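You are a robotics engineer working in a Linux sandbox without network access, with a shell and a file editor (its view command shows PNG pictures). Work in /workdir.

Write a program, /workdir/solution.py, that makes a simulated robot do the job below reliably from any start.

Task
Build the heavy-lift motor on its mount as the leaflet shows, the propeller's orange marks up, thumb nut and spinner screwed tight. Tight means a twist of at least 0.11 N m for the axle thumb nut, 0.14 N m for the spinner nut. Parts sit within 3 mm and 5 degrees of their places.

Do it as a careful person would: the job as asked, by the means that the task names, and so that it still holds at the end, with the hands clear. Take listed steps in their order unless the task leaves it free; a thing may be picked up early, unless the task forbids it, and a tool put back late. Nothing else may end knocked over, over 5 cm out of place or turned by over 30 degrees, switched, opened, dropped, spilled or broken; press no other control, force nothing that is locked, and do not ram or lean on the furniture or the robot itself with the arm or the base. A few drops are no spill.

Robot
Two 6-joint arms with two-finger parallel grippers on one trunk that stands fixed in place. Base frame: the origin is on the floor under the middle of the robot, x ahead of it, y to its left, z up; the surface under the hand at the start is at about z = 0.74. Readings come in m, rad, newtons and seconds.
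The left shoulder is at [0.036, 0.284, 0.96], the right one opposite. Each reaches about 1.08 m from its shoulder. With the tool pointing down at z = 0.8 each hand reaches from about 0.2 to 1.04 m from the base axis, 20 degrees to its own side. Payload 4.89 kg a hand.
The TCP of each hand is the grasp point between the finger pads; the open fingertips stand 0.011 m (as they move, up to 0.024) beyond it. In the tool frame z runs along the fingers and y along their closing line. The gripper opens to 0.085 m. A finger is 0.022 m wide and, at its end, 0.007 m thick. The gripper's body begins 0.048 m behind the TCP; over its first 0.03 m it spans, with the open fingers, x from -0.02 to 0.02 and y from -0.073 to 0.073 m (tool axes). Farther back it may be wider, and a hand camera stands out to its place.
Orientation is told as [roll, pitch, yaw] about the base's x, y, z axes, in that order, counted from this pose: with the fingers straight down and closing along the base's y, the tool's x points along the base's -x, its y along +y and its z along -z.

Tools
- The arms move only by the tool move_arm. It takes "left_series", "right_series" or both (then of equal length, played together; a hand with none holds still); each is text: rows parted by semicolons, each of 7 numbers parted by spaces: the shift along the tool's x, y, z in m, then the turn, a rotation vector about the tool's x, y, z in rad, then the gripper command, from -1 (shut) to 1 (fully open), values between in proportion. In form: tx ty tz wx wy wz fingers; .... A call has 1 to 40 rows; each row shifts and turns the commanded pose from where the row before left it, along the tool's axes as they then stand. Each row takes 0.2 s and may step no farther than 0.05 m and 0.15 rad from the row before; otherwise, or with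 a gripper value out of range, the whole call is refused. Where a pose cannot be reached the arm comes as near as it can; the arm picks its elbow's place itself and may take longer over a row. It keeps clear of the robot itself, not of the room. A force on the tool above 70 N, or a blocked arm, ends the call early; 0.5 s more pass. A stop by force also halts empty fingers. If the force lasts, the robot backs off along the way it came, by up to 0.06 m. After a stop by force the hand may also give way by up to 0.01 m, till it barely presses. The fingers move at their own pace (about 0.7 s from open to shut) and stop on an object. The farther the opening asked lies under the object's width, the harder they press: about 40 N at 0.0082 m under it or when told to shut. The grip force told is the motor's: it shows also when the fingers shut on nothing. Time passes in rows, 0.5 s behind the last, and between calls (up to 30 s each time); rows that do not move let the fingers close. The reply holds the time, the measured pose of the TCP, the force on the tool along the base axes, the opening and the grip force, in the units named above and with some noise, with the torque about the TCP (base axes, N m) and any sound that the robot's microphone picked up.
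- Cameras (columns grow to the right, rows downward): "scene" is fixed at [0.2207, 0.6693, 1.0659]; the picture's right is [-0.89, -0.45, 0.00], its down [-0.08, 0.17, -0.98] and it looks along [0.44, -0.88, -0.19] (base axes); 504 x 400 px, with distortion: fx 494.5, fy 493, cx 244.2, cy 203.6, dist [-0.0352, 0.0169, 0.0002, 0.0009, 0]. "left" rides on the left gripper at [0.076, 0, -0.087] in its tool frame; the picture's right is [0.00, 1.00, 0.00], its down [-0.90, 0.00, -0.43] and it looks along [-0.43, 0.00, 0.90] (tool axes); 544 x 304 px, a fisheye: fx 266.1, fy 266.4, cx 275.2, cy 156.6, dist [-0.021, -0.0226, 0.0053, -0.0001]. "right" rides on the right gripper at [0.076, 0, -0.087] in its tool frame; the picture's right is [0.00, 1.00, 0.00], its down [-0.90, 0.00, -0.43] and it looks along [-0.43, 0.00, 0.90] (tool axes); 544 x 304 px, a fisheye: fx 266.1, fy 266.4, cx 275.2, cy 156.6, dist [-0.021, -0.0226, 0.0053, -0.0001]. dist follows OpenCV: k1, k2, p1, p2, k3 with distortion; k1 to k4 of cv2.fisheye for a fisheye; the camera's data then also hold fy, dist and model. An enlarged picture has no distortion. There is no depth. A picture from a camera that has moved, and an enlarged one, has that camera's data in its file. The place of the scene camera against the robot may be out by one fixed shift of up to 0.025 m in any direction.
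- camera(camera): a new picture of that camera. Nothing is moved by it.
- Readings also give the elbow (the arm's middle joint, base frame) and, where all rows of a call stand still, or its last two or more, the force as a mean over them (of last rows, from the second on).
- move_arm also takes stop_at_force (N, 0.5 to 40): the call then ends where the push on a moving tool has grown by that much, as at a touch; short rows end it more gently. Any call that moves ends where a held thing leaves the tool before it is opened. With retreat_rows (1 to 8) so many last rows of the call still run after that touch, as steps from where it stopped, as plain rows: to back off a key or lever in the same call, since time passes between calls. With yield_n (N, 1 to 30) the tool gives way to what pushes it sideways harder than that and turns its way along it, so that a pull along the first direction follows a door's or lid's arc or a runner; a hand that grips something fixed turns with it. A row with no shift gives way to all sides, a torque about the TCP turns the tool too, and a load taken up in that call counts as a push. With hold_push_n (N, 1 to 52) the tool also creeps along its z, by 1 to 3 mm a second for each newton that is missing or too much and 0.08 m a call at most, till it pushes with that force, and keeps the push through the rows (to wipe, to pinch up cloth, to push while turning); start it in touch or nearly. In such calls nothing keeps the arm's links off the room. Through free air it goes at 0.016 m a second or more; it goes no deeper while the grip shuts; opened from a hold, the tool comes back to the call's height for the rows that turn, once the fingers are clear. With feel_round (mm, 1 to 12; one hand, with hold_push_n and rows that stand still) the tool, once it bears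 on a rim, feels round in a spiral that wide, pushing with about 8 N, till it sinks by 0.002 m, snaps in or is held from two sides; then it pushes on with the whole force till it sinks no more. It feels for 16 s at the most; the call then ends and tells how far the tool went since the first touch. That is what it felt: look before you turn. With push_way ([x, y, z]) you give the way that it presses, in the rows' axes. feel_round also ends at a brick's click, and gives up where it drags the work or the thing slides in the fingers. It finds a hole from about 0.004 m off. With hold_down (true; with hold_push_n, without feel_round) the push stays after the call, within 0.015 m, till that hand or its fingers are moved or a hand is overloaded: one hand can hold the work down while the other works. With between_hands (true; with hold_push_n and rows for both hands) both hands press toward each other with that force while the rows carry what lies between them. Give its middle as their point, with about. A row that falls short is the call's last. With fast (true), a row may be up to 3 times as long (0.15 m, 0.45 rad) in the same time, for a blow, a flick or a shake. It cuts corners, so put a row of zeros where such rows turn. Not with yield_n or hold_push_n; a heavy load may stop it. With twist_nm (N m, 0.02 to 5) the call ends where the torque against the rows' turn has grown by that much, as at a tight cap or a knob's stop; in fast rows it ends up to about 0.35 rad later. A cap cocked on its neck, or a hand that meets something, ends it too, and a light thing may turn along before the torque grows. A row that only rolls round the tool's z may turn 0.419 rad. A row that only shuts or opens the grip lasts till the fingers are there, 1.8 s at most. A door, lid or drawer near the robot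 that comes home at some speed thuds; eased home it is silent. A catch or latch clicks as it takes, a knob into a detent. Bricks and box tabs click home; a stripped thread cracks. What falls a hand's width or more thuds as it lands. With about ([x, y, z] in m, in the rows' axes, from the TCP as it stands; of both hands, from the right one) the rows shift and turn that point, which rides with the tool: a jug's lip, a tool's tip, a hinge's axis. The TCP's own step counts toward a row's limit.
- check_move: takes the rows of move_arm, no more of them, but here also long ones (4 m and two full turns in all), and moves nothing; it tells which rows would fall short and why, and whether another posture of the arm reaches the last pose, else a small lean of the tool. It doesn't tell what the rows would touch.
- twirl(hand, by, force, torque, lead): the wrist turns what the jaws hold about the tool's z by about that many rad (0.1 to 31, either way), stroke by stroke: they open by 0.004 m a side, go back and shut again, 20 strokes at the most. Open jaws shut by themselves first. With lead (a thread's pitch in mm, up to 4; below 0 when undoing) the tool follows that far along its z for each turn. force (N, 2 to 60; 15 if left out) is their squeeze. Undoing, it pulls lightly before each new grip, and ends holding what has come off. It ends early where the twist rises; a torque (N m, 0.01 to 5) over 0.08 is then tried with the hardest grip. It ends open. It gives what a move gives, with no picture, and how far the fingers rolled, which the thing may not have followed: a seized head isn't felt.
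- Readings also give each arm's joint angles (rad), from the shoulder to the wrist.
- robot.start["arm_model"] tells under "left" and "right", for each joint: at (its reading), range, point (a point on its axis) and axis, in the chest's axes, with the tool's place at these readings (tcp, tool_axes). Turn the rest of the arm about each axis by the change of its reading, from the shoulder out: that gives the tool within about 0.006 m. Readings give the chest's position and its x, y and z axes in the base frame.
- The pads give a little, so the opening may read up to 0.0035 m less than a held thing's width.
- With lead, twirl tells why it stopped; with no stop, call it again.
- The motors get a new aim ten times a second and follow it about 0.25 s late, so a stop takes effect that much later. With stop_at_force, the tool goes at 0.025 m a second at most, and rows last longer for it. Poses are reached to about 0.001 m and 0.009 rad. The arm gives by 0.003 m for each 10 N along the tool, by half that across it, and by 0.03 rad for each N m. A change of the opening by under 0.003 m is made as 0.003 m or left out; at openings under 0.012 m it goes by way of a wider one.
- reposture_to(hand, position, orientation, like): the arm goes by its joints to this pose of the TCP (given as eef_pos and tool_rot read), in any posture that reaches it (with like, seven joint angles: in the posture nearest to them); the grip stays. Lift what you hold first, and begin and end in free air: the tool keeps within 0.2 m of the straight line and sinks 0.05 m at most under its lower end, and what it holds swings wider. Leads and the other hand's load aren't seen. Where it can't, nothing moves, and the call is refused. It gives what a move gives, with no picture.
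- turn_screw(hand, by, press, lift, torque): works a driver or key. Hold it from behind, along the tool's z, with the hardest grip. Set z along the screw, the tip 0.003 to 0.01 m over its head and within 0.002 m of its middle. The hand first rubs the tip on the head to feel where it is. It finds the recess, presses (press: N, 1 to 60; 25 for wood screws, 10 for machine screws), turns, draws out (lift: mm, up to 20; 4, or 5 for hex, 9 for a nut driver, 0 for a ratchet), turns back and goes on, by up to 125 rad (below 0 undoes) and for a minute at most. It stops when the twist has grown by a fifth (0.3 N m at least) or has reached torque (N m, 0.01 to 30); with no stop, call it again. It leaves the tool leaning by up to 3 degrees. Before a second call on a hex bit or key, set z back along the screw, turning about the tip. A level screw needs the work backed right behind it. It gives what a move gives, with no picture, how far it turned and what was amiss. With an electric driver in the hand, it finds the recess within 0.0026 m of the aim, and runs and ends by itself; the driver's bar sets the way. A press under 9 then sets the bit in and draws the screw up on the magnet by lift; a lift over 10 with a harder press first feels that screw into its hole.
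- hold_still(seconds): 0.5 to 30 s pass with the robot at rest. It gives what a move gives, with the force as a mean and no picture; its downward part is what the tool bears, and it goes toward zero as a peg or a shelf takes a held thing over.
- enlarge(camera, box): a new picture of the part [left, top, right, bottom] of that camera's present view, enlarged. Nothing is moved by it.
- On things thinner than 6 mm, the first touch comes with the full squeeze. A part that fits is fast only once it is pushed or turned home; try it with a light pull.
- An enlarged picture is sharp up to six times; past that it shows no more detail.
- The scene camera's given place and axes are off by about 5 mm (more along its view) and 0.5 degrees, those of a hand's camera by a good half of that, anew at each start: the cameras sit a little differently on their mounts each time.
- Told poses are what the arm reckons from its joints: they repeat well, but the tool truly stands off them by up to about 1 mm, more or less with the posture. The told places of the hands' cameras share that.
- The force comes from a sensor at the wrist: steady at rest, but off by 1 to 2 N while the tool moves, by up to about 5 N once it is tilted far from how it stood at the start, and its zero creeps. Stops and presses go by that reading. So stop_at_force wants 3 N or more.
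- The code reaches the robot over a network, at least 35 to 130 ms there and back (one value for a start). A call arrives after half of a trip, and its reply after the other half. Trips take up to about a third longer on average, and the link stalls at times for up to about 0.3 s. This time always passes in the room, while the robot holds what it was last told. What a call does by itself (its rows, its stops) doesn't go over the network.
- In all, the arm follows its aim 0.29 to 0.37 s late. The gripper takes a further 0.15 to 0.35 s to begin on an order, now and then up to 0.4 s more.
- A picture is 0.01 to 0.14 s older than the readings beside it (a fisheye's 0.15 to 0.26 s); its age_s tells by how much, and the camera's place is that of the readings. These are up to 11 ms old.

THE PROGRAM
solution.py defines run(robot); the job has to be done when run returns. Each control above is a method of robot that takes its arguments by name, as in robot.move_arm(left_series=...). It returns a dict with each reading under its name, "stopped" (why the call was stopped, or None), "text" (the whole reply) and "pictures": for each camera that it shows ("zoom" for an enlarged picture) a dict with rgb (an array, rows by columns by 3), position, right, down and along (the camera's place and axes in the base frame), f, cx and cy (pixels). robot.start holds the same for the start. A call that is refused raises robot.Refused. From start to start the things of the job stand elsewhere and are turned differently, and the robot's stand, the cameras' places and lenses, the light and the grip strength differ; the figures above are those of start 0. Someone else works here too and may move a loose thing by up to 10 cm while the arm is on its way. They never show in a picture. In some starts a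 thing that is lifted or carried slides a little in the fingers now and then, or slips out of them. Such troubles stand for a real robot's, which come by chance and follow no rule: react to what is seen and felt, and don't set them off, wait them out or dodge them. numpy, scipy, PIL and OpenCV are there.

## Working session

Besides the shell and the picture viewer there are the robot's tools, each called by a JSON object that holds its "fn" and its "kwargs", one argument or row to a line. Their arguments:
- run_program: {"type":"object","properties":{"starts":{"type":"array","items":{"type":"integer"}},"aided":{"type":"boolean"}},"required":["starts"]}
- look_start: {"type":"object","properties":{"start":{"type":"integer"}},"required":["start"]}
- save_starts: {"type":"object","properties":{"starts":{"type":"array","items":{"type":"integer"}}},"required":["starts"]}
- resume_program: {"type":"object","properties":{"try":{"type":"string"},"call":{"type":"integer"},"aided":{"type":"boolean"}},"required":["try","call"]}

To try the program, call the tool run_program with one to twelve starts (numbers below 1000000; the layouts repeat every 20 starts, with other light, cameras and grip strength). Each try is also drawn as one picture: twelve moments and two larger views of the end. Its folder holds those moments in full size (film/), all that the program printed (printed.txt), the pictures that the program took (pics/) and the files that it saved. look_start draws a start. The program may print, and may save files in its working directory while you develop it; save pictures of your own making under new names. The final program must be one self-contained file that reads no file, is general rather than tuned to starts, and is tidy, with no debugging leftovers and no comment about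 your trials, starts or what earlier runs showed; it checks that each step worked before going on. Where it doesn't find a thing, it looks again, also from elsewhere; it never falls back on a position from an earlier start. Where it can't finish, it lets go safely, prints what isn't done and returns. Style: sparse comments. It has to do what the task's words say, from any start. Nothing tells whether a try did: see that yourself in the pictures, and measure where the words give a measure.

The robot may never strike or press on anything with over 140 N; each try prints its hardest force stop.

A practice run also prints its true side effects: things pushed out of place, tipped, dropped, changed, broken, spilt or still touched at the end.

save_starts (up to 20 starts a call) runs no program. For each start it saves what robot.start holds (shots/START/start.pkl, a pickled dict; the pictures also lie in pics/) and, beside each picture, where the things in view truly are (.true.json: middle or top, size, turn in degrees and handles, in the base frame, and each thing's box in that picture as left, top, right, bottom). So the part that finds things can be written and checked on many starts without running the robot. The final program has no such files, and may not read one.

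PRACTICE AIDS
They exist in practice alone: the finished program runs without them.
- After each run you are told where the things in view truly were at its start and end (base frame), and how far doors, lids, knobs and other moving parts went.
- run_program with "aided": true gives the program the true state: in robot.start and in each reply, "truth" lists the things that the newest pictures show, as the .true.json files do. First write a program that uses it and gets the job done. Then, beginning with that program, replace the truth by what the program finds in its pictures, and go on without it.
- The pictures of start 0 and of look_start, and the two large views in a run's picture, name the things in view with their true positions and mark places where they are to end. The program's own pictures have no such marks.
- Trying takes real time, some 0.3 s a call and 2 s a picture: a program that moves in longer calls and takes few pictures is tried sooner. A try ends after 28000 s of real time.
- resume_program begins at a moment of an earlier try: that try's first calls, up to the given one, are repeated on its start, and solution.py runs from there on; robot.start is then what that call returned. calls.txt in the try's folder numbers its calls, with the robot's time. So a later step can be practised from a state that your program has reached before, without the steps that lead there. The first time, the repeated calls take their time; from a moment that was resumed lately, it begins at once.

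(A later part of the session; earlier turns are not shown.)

```bash
cd /workdir && wc -l src/*.py && cat build.sh
```

```text
v2 written (untested) 12:29; dbg stores fits.pkl (views jpg) and plans.pkl
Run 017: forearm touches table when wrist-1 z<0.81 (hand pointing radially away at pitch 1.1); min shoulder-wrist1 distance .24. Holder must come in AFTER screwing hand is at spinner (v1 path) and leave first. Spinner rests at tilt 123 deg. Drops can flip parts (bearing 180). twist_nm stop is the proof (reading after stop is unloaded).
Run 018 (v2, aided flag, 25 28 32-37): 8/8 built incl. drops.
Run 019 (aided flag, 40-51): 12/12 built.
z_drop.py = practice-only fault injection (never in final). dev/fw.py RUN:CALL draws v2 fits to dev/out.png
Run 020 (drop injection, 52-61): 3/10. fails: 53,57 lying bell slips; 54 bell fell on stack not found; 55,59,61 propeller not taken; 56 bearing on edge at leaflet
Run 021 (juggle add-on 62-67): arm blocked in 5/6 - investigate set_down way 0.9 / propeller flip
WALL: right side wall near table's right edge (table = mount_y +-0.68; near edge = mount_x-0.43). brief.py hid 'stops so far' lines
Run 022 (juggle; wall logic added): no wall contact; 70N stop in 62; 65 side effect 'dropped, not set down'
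  345 src/a_vision.py
  254 src/b_table.py
  210 src/c_hand.py
  522 src/d_job.py
  102 src/z_dbg.py
   25 src/z_drop.py
   33 src/z_juggle.py
   13 src/z_neg.py
   11 src/z_survey.py
 1515 total
#!/bin/bash
cd /workdir
cat src/a_vision.py src/b_table.py src/c_hand.py src/d_job.py > solution.py
for f in "$@"; do cat src/z_$f.py >> solution.py; done
python3 -m py_compile solution.py
```

```bash
cd /workdir && cat src/a_vision.py
```

```text
"""Builds the heavy-lift motor on its mount, in the order of the leaflet."""
from dataclasses import dataclass, field
from functools import cached_property, partial
from itertools import product

import cv2
import numpy as np
from scipy import ndimage
from scipy.optimize import least_squares
from scipy.spatial.transform import Rotation

MM = 0.001
TABLE = 0.74
UP = np.array([0.0, 0.0, 1.0])
TABLE_COLOUR = np.array([110, 140, 118], np.float32)


def rot(vector):
    return Rotation.from_rotvec(vector).as_matrix()


def unit(v):
    return v / np.maximum(np.linalg.norm(v, axis=-1, keepdims=True), 1e-12)


def wrap(angle, period=2 * np.pi):
    return (angle + period / 2) % period - period / 2


def heading(angle):
    return np.array([np.cos(angle), np.sin(angle), 0.0])


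def grid(xs, ys):
    return np.stack(np.meshgrid(xs, ys, indexing="ij"), -1).reshape(-1, 2)


# ---------------------------------------------------------------- shapes

@dataclass
class Shape:
    """A turned part, in mm: its half section, and the edges that it shows in a picture."""
    section: list
    outline: str = None  # the outline's cue; without one, it counts only where the top is turned away
    rings: tuple = ()  # (cue, radius, height, +1 if the cue is stronger inside)
    marks: tuple = ()  # red patches on top: (x from, x to, half width)
    rests: tuple = (0.35, 1.57)  # tilts at which it may come to lie

    def __post_init__(self):
        self.section = np.array(self.section, float)
        self.radius, self.height = self.section.max(0) * MM
        self.points = np.vstack([circle(24) * r + UP * z for r, z in self.section * MM])
        self.solid = np.zeros((1200, 400), np.uint8)
        cv2.fillPoly(self.solid, [np.round(self.section * 10).astype(np.int32)], 1)

    def blocks(self, points, ways, steps):
        p = (points[:, None] + steps[None, :, None] * ways[:, None]) * 10
        r, z = np.hypot(p[..., 0], p[..., 1]).round().astype(int), p[..., 2].round().astype(int)
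        inside = (r < 400) & (z >= 0) & (z < 1200)
        return (inside & (self.solid[z.clip(0, 1199), r.clip(0, 399)] > 0)).any(1)

    def contour(self, eye):
        """Points, tangents and normals where the surface turns away from the eye."""
        sides = unit(np.roll(self.section, -1, 0) - self.section)
        normals = np.c_[sides[:, 1], -sides[:, 0]]
        found = []
        for i, (r, z) in enumerate(self.section):
            if r > 0:
                out = circle(int(5 * r) + 20)
                points = out * r + UP * z
                a, b = (out * n[0] + UP * n[1] for n in (normals[i - 1], normals[i]))
                fa, fb = (((eye - points) * n).sum(1) for n in (a, b))
                normal = unit(a * abs(fb)[:, None] + b * abs(fa)[:, None])
                found.append(np.c_[points, np.cross(UP, out), normal][fa * fb < 0])
            nr, nz = normals[i]
            cos = (r + nz * (z - eye[2]) / nr) / np.hypot(*eye[:2]) if abs(nr) > 0.05 else 2
            length = np.linalg.norm(self.section[(i + 1) % len(sides)] - (r, z))
            for sign in (-1, 1) if abs(cos) < 1 else ():
                out = heading(np.arctan2(eye[1], eye[0]) + sign * np.arccos(cos))
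                along = out * sides[i, 0] + UP * sides[i, 1]
                for s in np.arange(0.7, length, 1.4):
                    found.append(np.r_[out * r + UP * z + along * s, along, out * nr + UP * nz][None])
        found = np.vstack(found)
        beside = found[:, :3] + 0.3 * found[:, 6:]
        return found[~self.blocks(beside, unit(eye - beside), np.arange(-70, 70, 0.7))]

    def edges(self, eye):
        """Visible edges as (cue, rows of point, tangent, way in which the cue falls), in m."""
        eye = eye / MM
        outline = self.outline or eye[2] < 0.6 * np.linalg.norm(eye) and "red"
        found = [(outline, self.contour(eye))] if outline else []
        lines = [(cue, circle(72) * r + UP * z, circle(72) * sign) for cue, r, z, sign in self.rings]
        for start, end, half in self.marks:
            corners = np.array([(start, -half), (end, -half), (end, half), (start, half)])
            for a, b in zip(corners, np.roll(corners, -1, 0)):
                points = np.linspace(np.r_[a, self.height / MM], np.r_[b, self.height / MM], int(2 * np.hypot(*b - a)))
                lines.append(("red", points[1:-1], np.tile(unit(np.cross([*b - a, 0], UP)), (len(points) - 2, 1))))
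        for cue, points, out in lines:
            hidden = self.blocks(points, unit(eye - points), np.arange(2.5, 70, 0.7))
            found.append((cue, np.c_[points, np.cross(UP, out), out][~hidden]))
        return [(cue, np.c_[e[:, :3] * MM, e[:, 3:]]) for cue, e in found if len(e)]


def circle(count):
    a = np.linspace(0, 2 * np.pi, count, endpoint=False)
    return np.c_[np.cos(a), np.sin(a), np.zeros(count)]


def ring_section(bore, radius, height, edge=0.5):
    return [(bore, 0), (radius - edge, 0), (radius, edge), (radius, height - edge),
            (radius - edge, height), (bore, height)]


SHAPES = {
    "mount": Shape([(0, 49), (28.2, 49), (28.5, 49.3), (28.5, 52.7), (28.2, 53), (0, 53)], "dark"),
    "stator": Shape(ring_section(11.3, 24, 13), rings=[("red", 14.4, 13.2, -1), ("red", 22.3, 12.3, 1)]),
    "bearing": Shape(ring_section(5.1, 13, 8), rings=[("red", 7.35, 8, -1), ("red", 11, 8, 1)]),
    "spacer": Shape(ring_section(5.2, 8.5, 10), "blue", [("dark", 5.6, 10, 1)], rests=(0.45, 1.57)),
    "bell": Shape([(26, 0), (28.4, 0), (28.4, 17), (27.4, 18), (16.8, 18), (16.8, 43.5), (13, 43.5),
                   (13, 56), (12, 57), (10.4, 57), (9.7, 56.3), (9.7, 44), (6, 44), (6, 41), (13.3, 41),
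                   (13.3, 15), (26, 15)], "dark", [("dark", 9.7, 56.3, 1)], rests=(0.25, 1.95)),
    "nut": Shape([(4.2, 0), (8.5, 0), (9, 0.5), (9, 15), (11, 15), (11.6, 15.6), (11.6, 24.7),
                  (10.8, 25.5), (4.2, 25.5)], "yellow", [("dark", 4.2, 25.5, 1)], rests=(0.35, 1.45, 3.14)),
    "propeller": Shape(ring_section(13.3, 20, 8), marks=[(15.2, 18.8, 4), (-18.8, -15.2, 4)], rests=(0.35, 3.14)),
    "spinner": Shape([(13.5, 0), (17, 0), (17.5, 0.5), (17.5, 19), (15.8, 25), (10.5, 32.5), (4, 36.2),
                      (0, 37), (0, 22), (13.5, 22)], "red", rests=(0.3, 1.6, 2.15, 2.5)),
}


# ---------------------------------------------------------------- pictures

class View:
    """A picture, with the camera's place put right by `fix` (turn and shift in its own axes)."""

    def __init__(self, picture, fix, gain=1.0):
        self.picture, self.gain, self.cues = picture, gain, {}
        u, _, v = np.linalg.svd(np.c_[picture["right"], picture["down"], picture["along"]])
        self.axes = u @ v @ rot(fix[:3])
        self.eye = picture["position"] + u @ v @ fix[3:]

    def project(self, points):
        p = self.picture
        x, y, z = ((np.atleast_2d(points) - self.eye) @ self.axes).T
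        scale = 1 / np.maximum(z, 1e-6)
        if p.get("model") == "fisheye":
            r = np.maximum(np.hypot(x, y), 1e-9)
            t = np.arctan2(r, z)
            scale = t * np.polyval([*p["dist"][::-1], 1], np.minimum(t, 1.3) ** 2) / r
        return np.c_[p["cx"] + p["f"] * x * scale, p["cy"] + p.get("fy", p["f"]) * y * scale]

    def pixels_per_mm(self, point):
        return self.picture["f"] * MM / ((point - self.eye) @ self.axes[:, 2])

    def cue(self, name):
        if name not in self.cues:
            rgb = cv2.GaussianBlur(self.picture["rgb"].astype(np.float32), (0, 0), 1.0)
            self.cues[name] = colour_cue(rgb * np.float32(self.gain), name)
        return self.cues[name]

    def slopes(self, name, scale):
        """How a cue changes along the rows and the columns, per mm; `scale` is in pixels per mm."""
        if (name, scale) not in self.cues:
            soft = cv2.GaussianBlur(self.cue(name), (0, 0), 0.7 * scale)
            self.cues[name, scale] = [np.pad(d * scale, 1) for d in np.gradient(soft)[::-1]]
        return self.cues[name, scale]


def colour_cue(rgb, name):
    r, g, b = np.moveaxis(rgb, -1, 0)
    total = r + g + b + 30
    if name == "red":
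        return np.minimum((r - g) / total, 0.3)
    if name == "blue":
        return np.minimum((b - (r + g) / 2) / total, 0.3)
    if name == "yellow":
        return np.minimum((r - b) / total, 0.25)
    return -np.sqrt(total / 765)


def table_gain(picture):
    rgb = picture["rgb"].reshape(-1, 3).astype(np.float32)
    green = (rgb[:, 1] > 1.1 * rgb[:, 0]) & (rgb[:, 1] > rgb[:, 2]) & (rgb[:, 1] > 40)
    return TABLE_COLOUR / np.median(rgb[green], 0) if green.sum() > 500 else np.ones(3)


@dataclass
class Pose:
    """A part's foot and axes, with the share of its edges that a picture bore out."""
    foot: np.ndarray
    axes: np.ndarray = field(default_factory=lambda: np.eye(3))
    match: float = 0.0

    @property
    def axis(self):
        return self.axes[:, 2]

    @property
    def tilt(self):
        return np.arccos(np.clip(self.axis[2], -1, 1))

    @property
    def yaw(self):
        return np.arctan2(self.axes[1, 0], self.axes[0, 0])

    def place(self, points):
        return self.foot + points @ self.axes.T


def expected_edges(view, shape, pose):
    """Yields (cue, points of the part, their pixels, picture normals)."""
    rows, columns = view.picture["rgb"].shape[:2]
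    for cue, e in shape.edges((view.eye - pose.foot) @ pose.axes):
        uv, along, out = (view.project(pose.place(e[:, :3] + 1e-4 * d)) for d in (0, e[:, 3:6], e[:, 6:]))
        normal = unit((along - uv)[:, ::-1] * [1, -1])
        normal *= np.sign((normal * (out - uv)).sum(1))[:, None]
        seen = ((uv > 3) & (uv < [columns - 4, rows - 4])).all(1)
        if seen.any():
            yield cue, e[seen, :3], uv[seen], normal[seen]


def measure_edges(view, shape, pose, width):
    """Seeks each expected edge within `width` mm across it: (points, pixels, normals, contrast)."""
    scale = view.pixels_per_mm(pose.foot)
    steps = np.arange(-width - 0.3, width + 0.3, 0.05)
    found = [(np.zeros((0, 3)), np.zeros((0, 2)), np.zeros((0, 2)), np.zeros(0))]
    for cue, points, uv, normal in expected_edges(view, shape, pose):
        line = uv[:, None] + scale * steps[None, :, None] * normal[:, None]
        values = ndimage.map_coordinates(view.cue(cue), [line[..., 1], line[..., 0]], order=1, mode="nearest")
        fall = -ndimage.gaussian_filter1d(values, 3, axis=1, order=1) / 0.05
        best = (fall * (1 - 0.4 * (steps / steps[0]) ** 2)).argmax(1)
        found.append((points, uv + scale * steps[best, None] * normal, normal, fall[np.arange(len(best)), best]))
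    return [np.concatenate(column) for column in zip(*found)]


def best_shift(view, shape, pose, reach):
    """The shift across the view, up to `reach` mm, at which the part's edges fit best, and how well."""
    scale = view.pixels_per_mm(pose.foot)
    shifts = grid(*[np.arange(-reach, reach + 0.1, 0.8)] * 2)
    score, count = np.zeros(len(shifts)), 30
    for cue, _, uv, normal in expected_edges(view, shape, pose):
        du, dv = view.slopes(cue, max(round(scale), 1))
        at = (uv[None, ::2] + scale * shifts[:, None] + 1.5).astype(int)
        u, v = at[..., 0].clip(0, du.shape[1] - 1), at[..., 1].clip(0, du.shape[0] - 1)
        score += (-du[v, u] * normal[::2, 0] - dv[v, u] * normal[::2, 1]).clip(-0.02, 0.05).sum(1)
        count += u.shape[1]
    return view.axes[:, :2] @ shifts[score.argmax()] * MM, score.max() / count


def fit(views, shape, pose, freedom, reach=0):
    """Fits a part to pictures. `freedom` has a row (shift, turn) of usual size for each way it may be off."""
    freedom = np.array(freedom, float)
    middle = UP * shape.height / 2

    def moved(x):
        shift, turn = np.split(x @ freedom, 2)
        axes = rot(turn) @ pose.axes
        return Pose(pose.place(middle) + shift - axes @ middle, axes)

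    def misses(x, edges):
        now = moved(x)
        return np.concatenate([[], *(((view.project(now.place(points)) - pixels) * normals).sum(1)
                                     / view.pixels_per_mm(pose.foot) for view, points, pixels, normals in edges)])

    def solve(x, edges, spread):
        return least_squares(lambda x: np.r_[misses(x, edges) / spread, x / np.sqrt(0.1 + 0.1 * spread)],
                             x, loss=robust(len(x)), ftol=1e-4).x

    def measured(x, width, contrast):
        found = [(view, *measure_edges(view, shape, moved(x), width)) for view in views]
        return [(view, *(a[c > contrast] for a in rest)) for view, *rest, c in found], sum(len(e[1]) for e in found)

    x = np.zeros(len(freedom))
    if reach:
        edges = []
        for view in views:
            shift = best_shift(view, shape, pose, reach)[0]
            edges += [(view, p, view.project(pose.place(p) + shift), n) for _, p, _, n in expected_edges(view, shape, pose)]
        x = solve(x, edges, 0.3)
    for width in (2.0, 1.3, 0.8, 0.5):
        x = solve(x, measured(x, width, 0.025)[0], width / 4)
    result = moved(x)
    edges, count = measured(x, 1.5, 0.04)
    result.match = (abs(misses(x, edges)) < max(0.45, 0.025 * shape.radius / MM)).sum() / max(count, 40 * len(views))
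    return result


def robust(count):
    """Cauchy loss, but plain squares for the last `count` errors."""
    def loss(z):
        rho = np.array([z, np.ones_like(z), np.zeros_like(z)])
        e = z[:-count]
        rho[:, :-count] = np.log1p(e), 1 / (1 + e), -1 / (1 + e) ** 2
        return rho
    return loss


def play(shift, turn=(0, 0, 0)):
    """Freedom along (mm) and about (rad) the base's axes."""
    rows = np.diag([*np.multiply(shift, MM), *turn])
    return rows[rows.any(1)]


def find_pose(views, shape, spot, yaw):
    """How a loose part lies on a spot: upright, or as it may have come to rest after a fall."""
    def resting(tilt, way=0.0):
        pose = Pose(np.zeros(3), rot(UP * yaw) @ rot(heading(way) * tilt))
        pose.foot = spot - np.r_[pose.axis[:2] * shape.height / 2, pose.place(shape.points)[:, 2].min()]
        return pose

    def fitted(guess):
        return fit(views, shape, guess, play((15, 15, 8), (0.15, 0.15, 0.15)), reach=16)

    poses = [fitted(resting(0))]
    if poses[0].match > 0.7:
        return poses[0]
    for tilt in shape.rests:
        guesses = [resting(tilt, way) for way in np.linspace(0, 2 * np.pi, 1 + int(30 * np.sin(tilt)), endpoint=False)]
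        guesses.sort(key=lambda guess: -sum(best_shift(view, shape, guess, 16)[1] for view in views))
        poses += map(fitted, guesses[:3])
    poses.append(fitted(max(poses, key=lambda pose: pose.match)))
    return max(poses, key=lambda pose: pose.match)


def calibrate(pictures, centre):
    """Finds the camera's error and the axle's place from pictures of the mount's dark disc."""
    disc, seen = SHAPES["mount"], []
    for picture in pictures:
        view = View(picture, np.zeros(6))
        pose = fit([view], disc, Pose(np.r_[centre, TABLE]), play((10, 10, 10)), reach=14)
        if pose.match > 0.5:
            points, pixels, normals, contrast = measure_edges(view, disc, pose, 0.5)
            seen.append((picture, *(a[contrast > 0.04] for a in (points, pixels, normals))))
    if len(seen) < max(len(pictures) - 1, 4):
        return None

    def errors(x):
        rows = []
        for picture, points, pixels, normals in seen:
            view, foot = View(picture, x[:6]), np.r_[x[6:], TABLE]
            rows.append(((view.project(points + foot) - pixels) * normals).sum(1) / view.pixels_per_mm(foot))
        return np.r_[np.concatenate(rows) / 0.3, x[:3] / 0.002, x[3:6] / 0.002]

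    x = least_squares(errors, np.r_[np.zeros(6), centre], x_scale=MM).x
    result = least_squares(errors, x, x_scale=MM, loss=robust(6))
    return (result.x[:6], result.x[6:]) if np.median(abs(result.fun)) < 1 else None
```

```bash
cd /workdir && cat src/b_table.py src/c_hand.py
```

```text
# ---------------------------------------------------------------- the table

PLATE = np.array([0.09, 0.12])
LEAFLET_WIDTH, LEAFLET_DEPTH, LEAFLET_HEIGHT = 0.42, 0.16, 0.265
BLADE = 0.127
AXLE_TOP = 0.105


@dataclass(eq=False)
class Find:
    kind: str
    xy: np.ndarray
    weight: float = 1.0
    yaw: float = 0.0
    base: float = 0.0  # of its foot over the table
    misses: list = field(default_factory=list)  # the hand's angles at each failed try to take it

    @property
    def foot(self):
        return np.r_[self.xy, TABLE + self.base]


def smooth(a):
    small = cv2.GaussianBlur(cv2.resize(a, None, fx=0.1, fy=0.1, interpolation=cv2.INTER_AREA), (0, 0), 4)
    return cv2.resize(small, a.shape[::-1])


def grow(mask, radius):
    return cv2.distanceTransform((~mask).astype(np.uint8), cv2.DIST_L2, 5) <= radius


def opened(mask, radius):
    return grow(~grow(~mask, radius), radius)


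def closed(mask, radius):
    return ~grow(~grow(mask, radius), radius)


def turned(points, yaw):
    return points @ rot(UP * yaw)[:2, :2].T


def on_plate(xy, mount, margin=0.0):
    return (abs(turned(xy - mount.xy, -mount.yaw)) < PLATE / 2 + margin).all(-1)


class Plan:
    """A wide picture laid flat, 1 mm a pixel, less the `hidden` solids. A mount's plate counts as table."""
    CORNER, SIZE = np.array([0.22, -0.88]), (860, 1560)

    def __init__(self, view, hidden, mount=None, height=0.006):
        self.view, self.height, picture = view, height, view.picture
        xy = self.CORNER + grid(*map(np.arange, self.SIZE)) * MM
        uv = view.project(np.c_[xy, np.full(len(xy), TABLE + height)]).astype(np.float32).reshape(*self.SIZE, 2)
        v, u = np.indices(picture["rgb"].shape[:2])
        usable = (np.hypot(u - picture["cx"], v - picture["cy"]) < 0.95 * picture["f"]).astype(np.uint8)
        for points in hidden:
            cv2.fillConvexPoly(usable, cv2.convexHull(view.project(points).round().astype(np.int32)), 0)
        self.seen = cv2.remap(cv2.erode(usable, np.ones((5, 5))), uv, None, cv2.INTER_NEAREST) > 0
        rgb = cv2.remap(np.float32(picture["rgb"] * view.gain), uv, None, cv2.INTER_LINEAR, None, cv2.BORDER_REPLICATE)
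        green = self.seen & (colour_cue(rgb, "red") < -0.04)
        table = np.dstack([smooth(rgb[..., i] * green) + 1e-3 * TABLE_COLOUR[i] for i in range(3)])
        self.rgb = rgb * TABLE_COLOUR / table * (smooth(green.astype(np.float32))[..., None] + 1e-3)
        self.red = colour_cue(self.rgb, "red")
        self.light = self.rgb.sum(2) / TABLE_COLOUR.sum()
        self.blue = self.seen & (colour_cue(self.rgb, "blue") > 0.09)
        plate = on_plate(xy, mount, 0.007).reshape(self.SIZE) if mount else np.False_
        self.pale = self.seen & (self.red > -0.038)
        self.other = self.blue | self.pale & (~plate | (self.red > 0.04)) | self.seen & (self.light < 0.35)
        self.bare = self.seen & ~self.other

    @classmethod
    def sample(cls, mask, xy):
        at = np.moveaxis((xy - cls.CORNER) / MM, -1, 0)
        return ndimage.map_coordinates(mask.view(np.uint8), at, order=0).astype(float)

    def is_bare(self, xy):
        return self.sample(self.bare, xy + grid(*[np.linspace(-0.016, 0.016, 9)] * 2)).mean() > 0.97

    def patches(self, mask, least, most):
        labels, _ = ndimage.label(mask)
        for i, box in enumerate(ndimage.find_objects(labels), 1):
            if least <= (labels[box] == i).sum() <= most:
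                box = tuple(slice(max(s.start - 20, 0), s.stop + 20) for s in box)
                yield box, labels[box] == i

    def free_patches(self, mask, least, most):
        """Patches that are seen nearly whole, with the table around them."""
        for box, patch in self.patches(mask, least, most):
            around = grow(patch, 16) & ~grow(patch, 9) & self.seen[box]
            cut = patch[[0, -1]].any() or patch[:, [0, -1]].any()
            if not cut and self.share_seen(box, patch) > 0.6 and self.bare[box][around].mean() > 0.4:
                yield box, patch

    def share_seen(self, box, patch):
        return self.seen[box][grow(patch, 3) & ~patch].mean()

    def find(self, kind, box, patch, height):
        xy = self.CORNER + (np.argwhere(patch).mean(0) + [box[0].start, box[1].start]) * MM
        eye = self.view.eye
        slope = (xy - eye[:2]) / (eye[2] - TABLE - self.height)
        weight = self.share_seen(box, patch) ** 12 / (0.1 + slope @ slope) ** 2
        return Find(kind, eye[:2] + slope * (eye[2] - TABLE - height), weight)

    @cached_property
    def finds(self):
        filled = ndimage.binary_fill_holes(self.other)
        found = [self.find("mount", *p, 0.012) for p in self.free_patches(opened(filled, 34), 7500, 20000)]

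        r, g, b = np.moveaxis(self.rgb, -1, 0)
        yellow = (g - b) / (r + g + b + 30)
        warm = self.other & (self.red > 0.025) | self.seen & (yellow > 0.15) & (self.red > -0.03)
        for box, patch in self.free_patches(ndimage.binary_fill_holes(closed(warm, 2)), 150, 3200):
            inner = patch & warm[box]
            if np.median(self.red[box][inner]) > 0.27 and patch.sum() > 600:
                found.append(self.find("spinner", box, patch, 0.017))
            elif np.median((yellow - self.red)[box][inner]) > 0.07:
                found.append(self.find("nut", box, patch, 0.016))
            elif patch.sum() > 1000:
                found.append(self.find("stator", box, patch, 0.012))
            elif np.median(yellow[box][inner]) < 0.06:
                found.append(self.find("bearing", box, patch, 0.008))

        found += [self.find("spacer", *p, 0.006) for p in self.free_patches(self.blue, 100, 800)]

        dark = closed((self.other | self.seen & (self.light < 0.55)) & ~warm, 3)
        for box, patch in self.free_patches(opened(ndimage.binary_fill_holes(dark), 16), 1400, 4500):
            if warm[box][patch].mean() < 0.1 and np.median(self.light[box][patch]) < 0.8:
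                found.append(self.find("bell", box, patch, 0.012))

        white = self.pale & (self.light > 0.85) & (self.red < 0.03)
        for box, patch in self.patches(ndimage.binary_fill_holes(self.pale) & ~self.pale, 150, 750):
            hub = self.find("propeller", box, patch, 0.004)
            ring = hub.xy + 0.017 * circle(36)[:, :2]
            hub.yaw = self.blade_yaw(white, hub.xy, 0.03) if self.sample(white, ring).mean() > 0.5 else None
            if hub.yaw is not None:
                found.append(hub)
        return found

    def blade_yaw(self, mask, hub, root):
        """The way in which blades point from a hub, judged beyond the radius `root`; None without blades."""
        span = np.arange(root, 0.115, 0.003)
        blades = grid(np.r_[-span, span], np.linspace(-0.012, 0.012, 9))
        yaws = np.radians(np.arange(-90, 90))
        at = hub + np.array([turned(blades, yaw) for yaw in yaws])
        share = self.sample(mask, at).sum(1) / np.maximum(self.sample(self.seen, at).sum(1), len(blades) / 2)
        if share.max() > max(0.5, share.mean() + 0.3):
            return yaws[ndimage.gaussian_filter1d(share, 3, mode="wrap").argmax()]
        return None

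    def plate_yaw(self, axle):
        yaws = np.radians(np.arange(-90, 90))
        inside = grid(*(np.linspace(-size / 2, size / 2, 30) for size in PLATE))
        cover = np.array([self.sample(self.other, axle + turned(inside, yaw)).mean() for yaw in yaws])
        return yaws[ndimage.gaussian_filter1d(cover, 3, mode="wrap").argmax()]


def find_leaflet(plans):
    """The middle of the leaflet's front edge, and the way in which it leans back."""
    paper = np.any([plan.other for plan in plans], 0) & ~np.any([plan.bare for plan in plans], 0)
    bare = np.any([plan.bare for plan in plans], 0)
    xs, ys = np.arange(0.5, 1.1, 0.003), np.arange(-0.7, 0.7, 0.003)
    best = Find("leaflet", None, 0.0)
    for yaw in np.radians(np.arange(-30, 31)):
        at = turned(grid(xs, ys), yaw).reshape(len(xs), -1, 2)
        edge = np.roll(Plan.sample(paper, at), -4, 0) * np.roll(Plan.sample(bare, at), 4, 0)
        score = ndimage.gaussian_filter(ndimage.uniform_filter(edge, (7, round(LEAFLET_WIDTH / 0.003))), (1, 8))
        if score.max() > best.weight:
            best = Find("leaflet", at.reshape(-1, 2)[score.argmax()], score.max(), yaw)
    return best if best.weight > 0.45 else None


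def find_side_edge(plans):
    """The y of the table's right edge; behind it stands a wall."""
    table = np.any([plan.bare for plan in plans], 0).sum(0) > 150
    return Plan.CORNER[1] + table.argmax() * MM


def slab(xs, ys, height):
    xy = grid(*(np.linspace(*span, int(np.ptp(span) / 0.006) + 2) for span in (xs, ys)))
    return np.c_[xy, np.full(len(xy), height)]


def column(radius, *heights):
    return np.vstack([circle(24) * radius + UP * z for z in heights])


def solids(find):
    """A thing as convex pieces, each of points on its surface."""
    if find.kind == "leaflet":
        xy = grid(np.arange(0, LEAFLET_DEPTH + 0.05, 0.01), np.linspace(-1, 1, 45) * (LEAFLET_WIDTH / 2 + 0.01))
        pieces = [np.c_[xy, LEAFLET_HEIGHT * np.minimum(xy[:, 0] / LEAFLET_DEPTH + 0.03, 1)]]
    elif find.kind == "plate":
        pieces = [slab(*np.outer(PLATE, (-0.5, 0.5)), 0.008)]
    elif find.kind == "mount":
        plug = np.vstack([slab((0.019, 0.047), (-0.012, 0.012), z) for z in (0.012, 0.03, 0.05)])
        pieces = [column(0.019, 0.008, 0.02, 0.035, 0.049), column(0.0285, 0.049, 0.053), column(0.011, 0.053, 0.069),
                  column(0.005, 0.069, 0.087, AXLE_TOP), plug]
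        pieces += [column(0.0065, 0.008, 0.016) + (x, y, 0) for x, y in product((-0.033, 0.033), (-0.048, 0.048))]
    else:
        pieces = [body(find.kind)]
    return [find.foot + points @ rot(UP * find.yaw).T for points in pieces]


def body(kind):
    blades = [slab((-BLADE, BLADE), (-0.014, 0.014), z) for z in (0.001, 0.01) if kind == "propeller"]
    return np.vstack([SHAPES[kind].points, *blades])


class Table:
    """What is known to stand on the table."""

    def __init__(self):
        self.mount, self.leaflet, self.measured = None, None, False
        self.loose, self.built = [], {}
        self.ground = np.zeros(Plan.SIZE, bool)

    def note(self, plans):
        self.ground |= np.any([plan.bare for plan in plans], 0)
        self.loose = [find for find in self.loose if not any(plan.is_bare(find.xy) for plan in plans)]
        for find in self.loose:
            find.weight = min(find.weight, 10)
        for new in sorted((find for plan in plans for find in plan.finds), key=lambda find: -find.weight):
            if new.kind == "mount" or not self.measured and on_plate(new.xy, self.mount, 0.01):
                continue
            near = [find for find in self.loose if np.linalg.norm(find.xy - new.xy) < 0.018 + SHAPES[new.kind].radius]
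            old = [find for find in near if find.kind == new.kind and not find.base]
            if not old:
                self.loose.append(new)
            elif new.weight > old[0].weight:
                old[0].xy, old[0].yaw, old[0].weight = new.xy, new.yaw, new.weight

    def best(self, kind):
        finds = [find for find in self.loose if find.kind == kind]
        return min(finds, key=lambda find: (len(find.misses), -find.weight), default=None)

    def forget(self, find):
        """Strikes out a thing, and whatever it was mistaken for."""
        self.loose = [other for other in self.loose if np.linalg.norm(other.xy - find.xy) > SHAPES[find.kind].radius]

    def top(self):
        return max([AXLE_TOP] + [find.base + SHAPES[find.kind].height for find in self.built.values()])

    def stack(self):
        return [piece for find in (self.mount, *self.built.values()) if find for piece in solids(find)]

    def obstacles(self, but=None):
        things = [find for find in self.loose
                  if not but or np.linalg.norm(find.xy - but.xy) > SHAPES[but.kind].radius]
        things += [self.leaflet, self.mount and Find("plate", self.mount.xy, yaw=self.mount.yaw)]
        return np.vstack([np.empty((0, 3)), *self.stack(), *(piece for find in things if find for piece in solids(find))])


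# ---------------------------------------------------------------- hands

FULL_GAP = 0.085
SHUT = 0.0
SHOULDER = 0.96
WALL_ROOM = 0.06


class Trouble(Exception):
    """A step went wrong, and may be tried again."""


class DeadEnd(Exception):
    """A step can't be done."""


def tool_axes(angles):
    return Rotation.from_euler("xyz", angles).as_matrix() @ np.diag([-1.0, 1.0, -1.0])


def down(yaw):
    return np.array([0.0, 0.0, yaw])


def fingertip(gap):
    """How far the fingertips stand beyond the TCP at this opening."""
    return np.interp(gap / MM, [17, 23, 30, 38.5, 47, 57, 68, 85], [24, 23.9, 23.2, 22.5, 21.3, 19.5, 16.7, 10.6]) * MM


def hand_boxes(gap, pitch=0.0):
    """The hand as boxes in its own axes: from and to in x and in y, and how far forward each reaches."""
    tip, side = fingertip(gap), gap / 2
    wrist = [(-0.09, 0.09, -0.17, 0.17, -0.18)] if abs(pitch) > 0.6 else []
    return np.array([(-0.011, 0.011, side, side + 0.0135, tip),
                     (-0.011, 0.011, -side - 0.0135, -side, tip),
                     (-0.015, 0.015, -side - 0.034, side + 0.034, tip - 0.038),
                     (-0.02, 0.02, -0.075, 0.075, -0.046),
                     (-0.056, 0.038, -0.038, 0.038, -0.082),
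                     (0, 0.1, -0.017, 0.017, -0.084), *wrist])


def box_corners(boxes):
    return np.array([(x, y, box[4]) for box in boxes for x in box[:2] for y in box[2:4]])


def box_gaps(points, boxes, position, angles):
    """How far each point lies beside each box, and how far ahead of it."""
    x, y, z = ((points - position) @ tool_axes(angles)).T[..., None]
    return np.hypot(x - x.clip(boxes[:, 0], boxes[:, 1]), y - y.clip(boxes[:, 2], boxes[:, 3])), z - boxes[:, 4]


def room(points, boxes, position, angles):
    """How near the boxes come to any point, in this pose or on their way to it along the tool."""
    beside, ahead = box_gaps(points, boxes, position, angles)
    return np.hypot(beside, ahead.clip(min=0)).min(initial=1)


def lowest(points, boxes, xy, yaw):
    """The height under which a hand that points down would come near something here."""
    beside, ahead = box_gaps(points, boxes, np.r_[xy, 0], down(yaw))
    return np.max(-ahead, where=beside < 0.012, initial=TABLE + boxes[:, 4].max()) + 0.022


class Hand:
    def __init__(self, robot, side):
        self.robot, self.side, self.sign = robot, side, 1 if side == "left" else -1
        self.base = np.array(robot.start["arm_model"][side]["point"][0][:2])
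        self.fix, self.gain, self.lens, self.axle, self.load = np.zeros(6), np.ones(3), None, None, None
        self.way_out, self.wall = [], -np.inf
        self.read(robot.start)
        self.take_aim()
        self.asked_gap = self.gap

    def read(self, reply):
        self.position, self.angles, self.force, self.gap, self.squeeze, joints = (
            np.array(reply[f"{self.side}_{key}"], float)
            for key in ("eef_pos", "tool_rot", "force", "finger_gap", "grip_force", "joint angles"))
        self.stopped = reply["stopped"]
        wrist = self.sign * (joints[6] - joints[0])
        self.angles[2] = wrist + wrap(self.angles[2] - wrist)
        self.axes = tool_axes(self.angles)

    def take_aim(self):
        self.aim, self.aim_angles = self.position.copy(), self.angles.copy()

    def send(self, rows, **options):
        """Plays rows of shift and turn; tells whether they ran to their end."""
        grip, self.stopped = np.clip(2 * self.asked_gap / FULL_GAP - 1, -1, 1), None
        for i in range(0, len(rows), 40):
            text = "; ".join(" ".join(f"{v:.6f}" for v in (*row, grip)) for row in rows[i:i + 40])
            self.read(self.robot.move_arm(**{f"{self.side}_series": text}, **options))
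            if self.stopped:
                break
        if not self.stopped and np.linalg.norm(self.position - self.aim) > 0.015:
            self.stopped = "it fell short"
        if self.stopped and abs(self.angles - self.aim_angles).max() > 0.015:
            self.aim_angles = self.angles.copy()
        self.aim = self.position.copy()
        self.aim_angles = self.aim_angles + 0.25 * (self.angles - self.aim_angles)
        return not self.stopped

    def rows_to(self, point, angles, step):
        shift, turn = np.asarray(point, float) - self.aim, np.asarray(angles, float) - self.aim_angles
        count = int(np.ceil(max(np.linalg.norm(shift) / step, abs(turn).sum() / 0.14) - 1e-6))
        axes = [tool_axes(self.aim_angles + turn * k / max(count, 1)) for k in range(count + 1)]
        self.aim, self.aim_angles = self.aim + shift, self.aim_angles + turn
        return [[*(shift / count) @ a, *Rotation.from_matrix(a.T @ b).as_rotvec()] for a, b in zip(axes, axes[1:])]

    def move(self, point=None, angles=None, via=(), gap=None, step=0.035, rest=1, **options):
        """Goes to a pose in straight lines, by way of the poses in `via`."""
        if gap is not None:
            self.asked_gap = gap
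        goal = (self.aim if point is None else point, self.aim_angles if angles is None else angles)
        rows = [row for pose in (*via, goal) for row in self.rows_to(*pose, step)]
        return self.send(rows + [[0] * 6] * rest, **options)

    def go(self, *pose, **options):
        if not self.move(*pose, **options):
            raise Trouble(f"the {self.side} hand was stopped: {self.stopped}")

    def settle(self, point, **options):
        """Goes to a point and takes out what the arm is left off by sideways."""
        self.go(point, **options)
        for _ in range(4):
            off = (point - self.position) * (1, 1, 0)
            if np.linalg.norm(off) < 0.6 * MM:
                break
            self.go(self.aim + 0.75 * off)

    def ceiling(self, xy):
        """The greatest height at which the hand, pointing down, reaches this place."""
        return 0.718 + np.sqrt(max(0.805 ** 2 - (np.linalg.norm(xy - self.base) - 0.1) ** 2, 0))

    def forearm_end(self, position, angles):
        way = tool_axes(angles)[:, 2]
        x, y, z = position - 0.242 * way - np.r_[self.base, 0]
        plane = heading(np.arctan2(y, x) + self.sign * np.arcsin(min(0.133 / np.hypot(x, y), 1)))
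        out, height = np.array([plane[:2] @ (x, y), z]) - 0.1 * unit(np.array([-way[2], way @ plane]))
        return np.r_[self.base + out * plane[:2], height]

    def reaches(self, position, angles):
        """Whether the arm gets to a pose without folding up, locking its wrist or nearing the table or the wall."""
        end = self.forearm_end(position, angles)
        span = end - np.r_[self.base, SHOULDER]
        across = tool_axes(angles)[:, 2] @ unit(np.cross(UP, span))
        return (end[2] > TABLE + 0.16 and end[1] > self.wall + WALL_ROOM and abs(across) < 0.97
                and np.hypot(*span[:2]) > 0.18 and 0.28 < np.linalg.norm(span) < 0.805)

    def off_wall(self, point):
        """The nearest place at which the arm, its hand pointing down, is clear of the wall."""
        point = np.array(point, float)
        while self.forearm_end(point, down(0))[1] < self.wall + WALL_ROOM:
            point[1] += 0.01
        return point

    def set_gap(self, gap):
        self.go(gap=gap, rest=3)

    def holds(self, width):
        return self.squeeze > 4 and abs(self.gap - width) < 0.0037

    def release(self):
        self.load = None
        if self.gap < FULL_GAP - 0.003:
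            self.move(gap=min(self.gap + 0.014, FULL_GAP), rest=3)

    def boxes(self, gap=0.0, pitch=0.0):
        boxes = hand_boxes(max(self.gap, gap), pitch)
        if self.load:
            low, high = self.load.points.min(0), self.load.points.max(0)
            boxes = np.vstack([boxes, (low[0], high[0], low[1], high[1], high[2])])
        return boxes

    def twirl(self, **options):
        self.read(self.robot.twirl(hand=self.side, **options))
        self.take_aim()
        self.asked_gap = self.gap

    def meets_twist(self, width, twist):
        """Tells whether the nut between the fingers bears this twist."""
        self.go(angles=down(0.3), gap=width + 0.011)
        self.set_gap(SHUT)
        return (self.holds(width) and not self.send([[0, 0, 0, 0, 0, 0.02]] * 30, twist_nm=twist)
                and "torque" in self.stopped)

    def solids(self):
        """The fingers and their links, each as points."""
        edges = [(box, grid(box[:2], np.linspace(*box[2:4], 9))) for box in hand_boxes(self.gap)[:4]]
        return [self.position + np.array([(*xy, box[4] - back) for xy in edge for back in (0, 0.04)]) @ self.axes.T
                for box, edge in edges]

    def look(self):
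        picture = self.robot.camera(camera=self.side)["pictures"][self.side]
        self.lens, self.gain = (picture, self.position, self.axes), table_gain(picture)
        return View(picture, self.fix, self.gain)

    def zoom(self, point, radius):
        """An enlarged picture of what lies within `radius` of a point."""
        picture, position, axes = self.lens
        turn = self.axes @ axes.T
        moved = {key: turn @ picture[key] for key in ("right", "down", "along")}
        view = View({**picture, **moved, "position": self.position + turn @ (picture["position"] - position)}, self.fix)
        u, v = view.project(point)[0]
        half = max(picture["f"] * radius / np.linalg.norm(point - view.eye), 40)
        rows, columns = picture["rgb"].shape[:2]
        u, v = np.clip(u, 20, columns - 20), np.clip(v, 20, rows - 20)
        box = [int(max(u - half, 0)), int(max(v - half, 0)), int(min(u + half, columns)), int(min(v + half, rows))]
        return View(self.robot.enlarge(camera=self.side, box=box)["pictures"]["zoom"], self.fix, self.gain)
```

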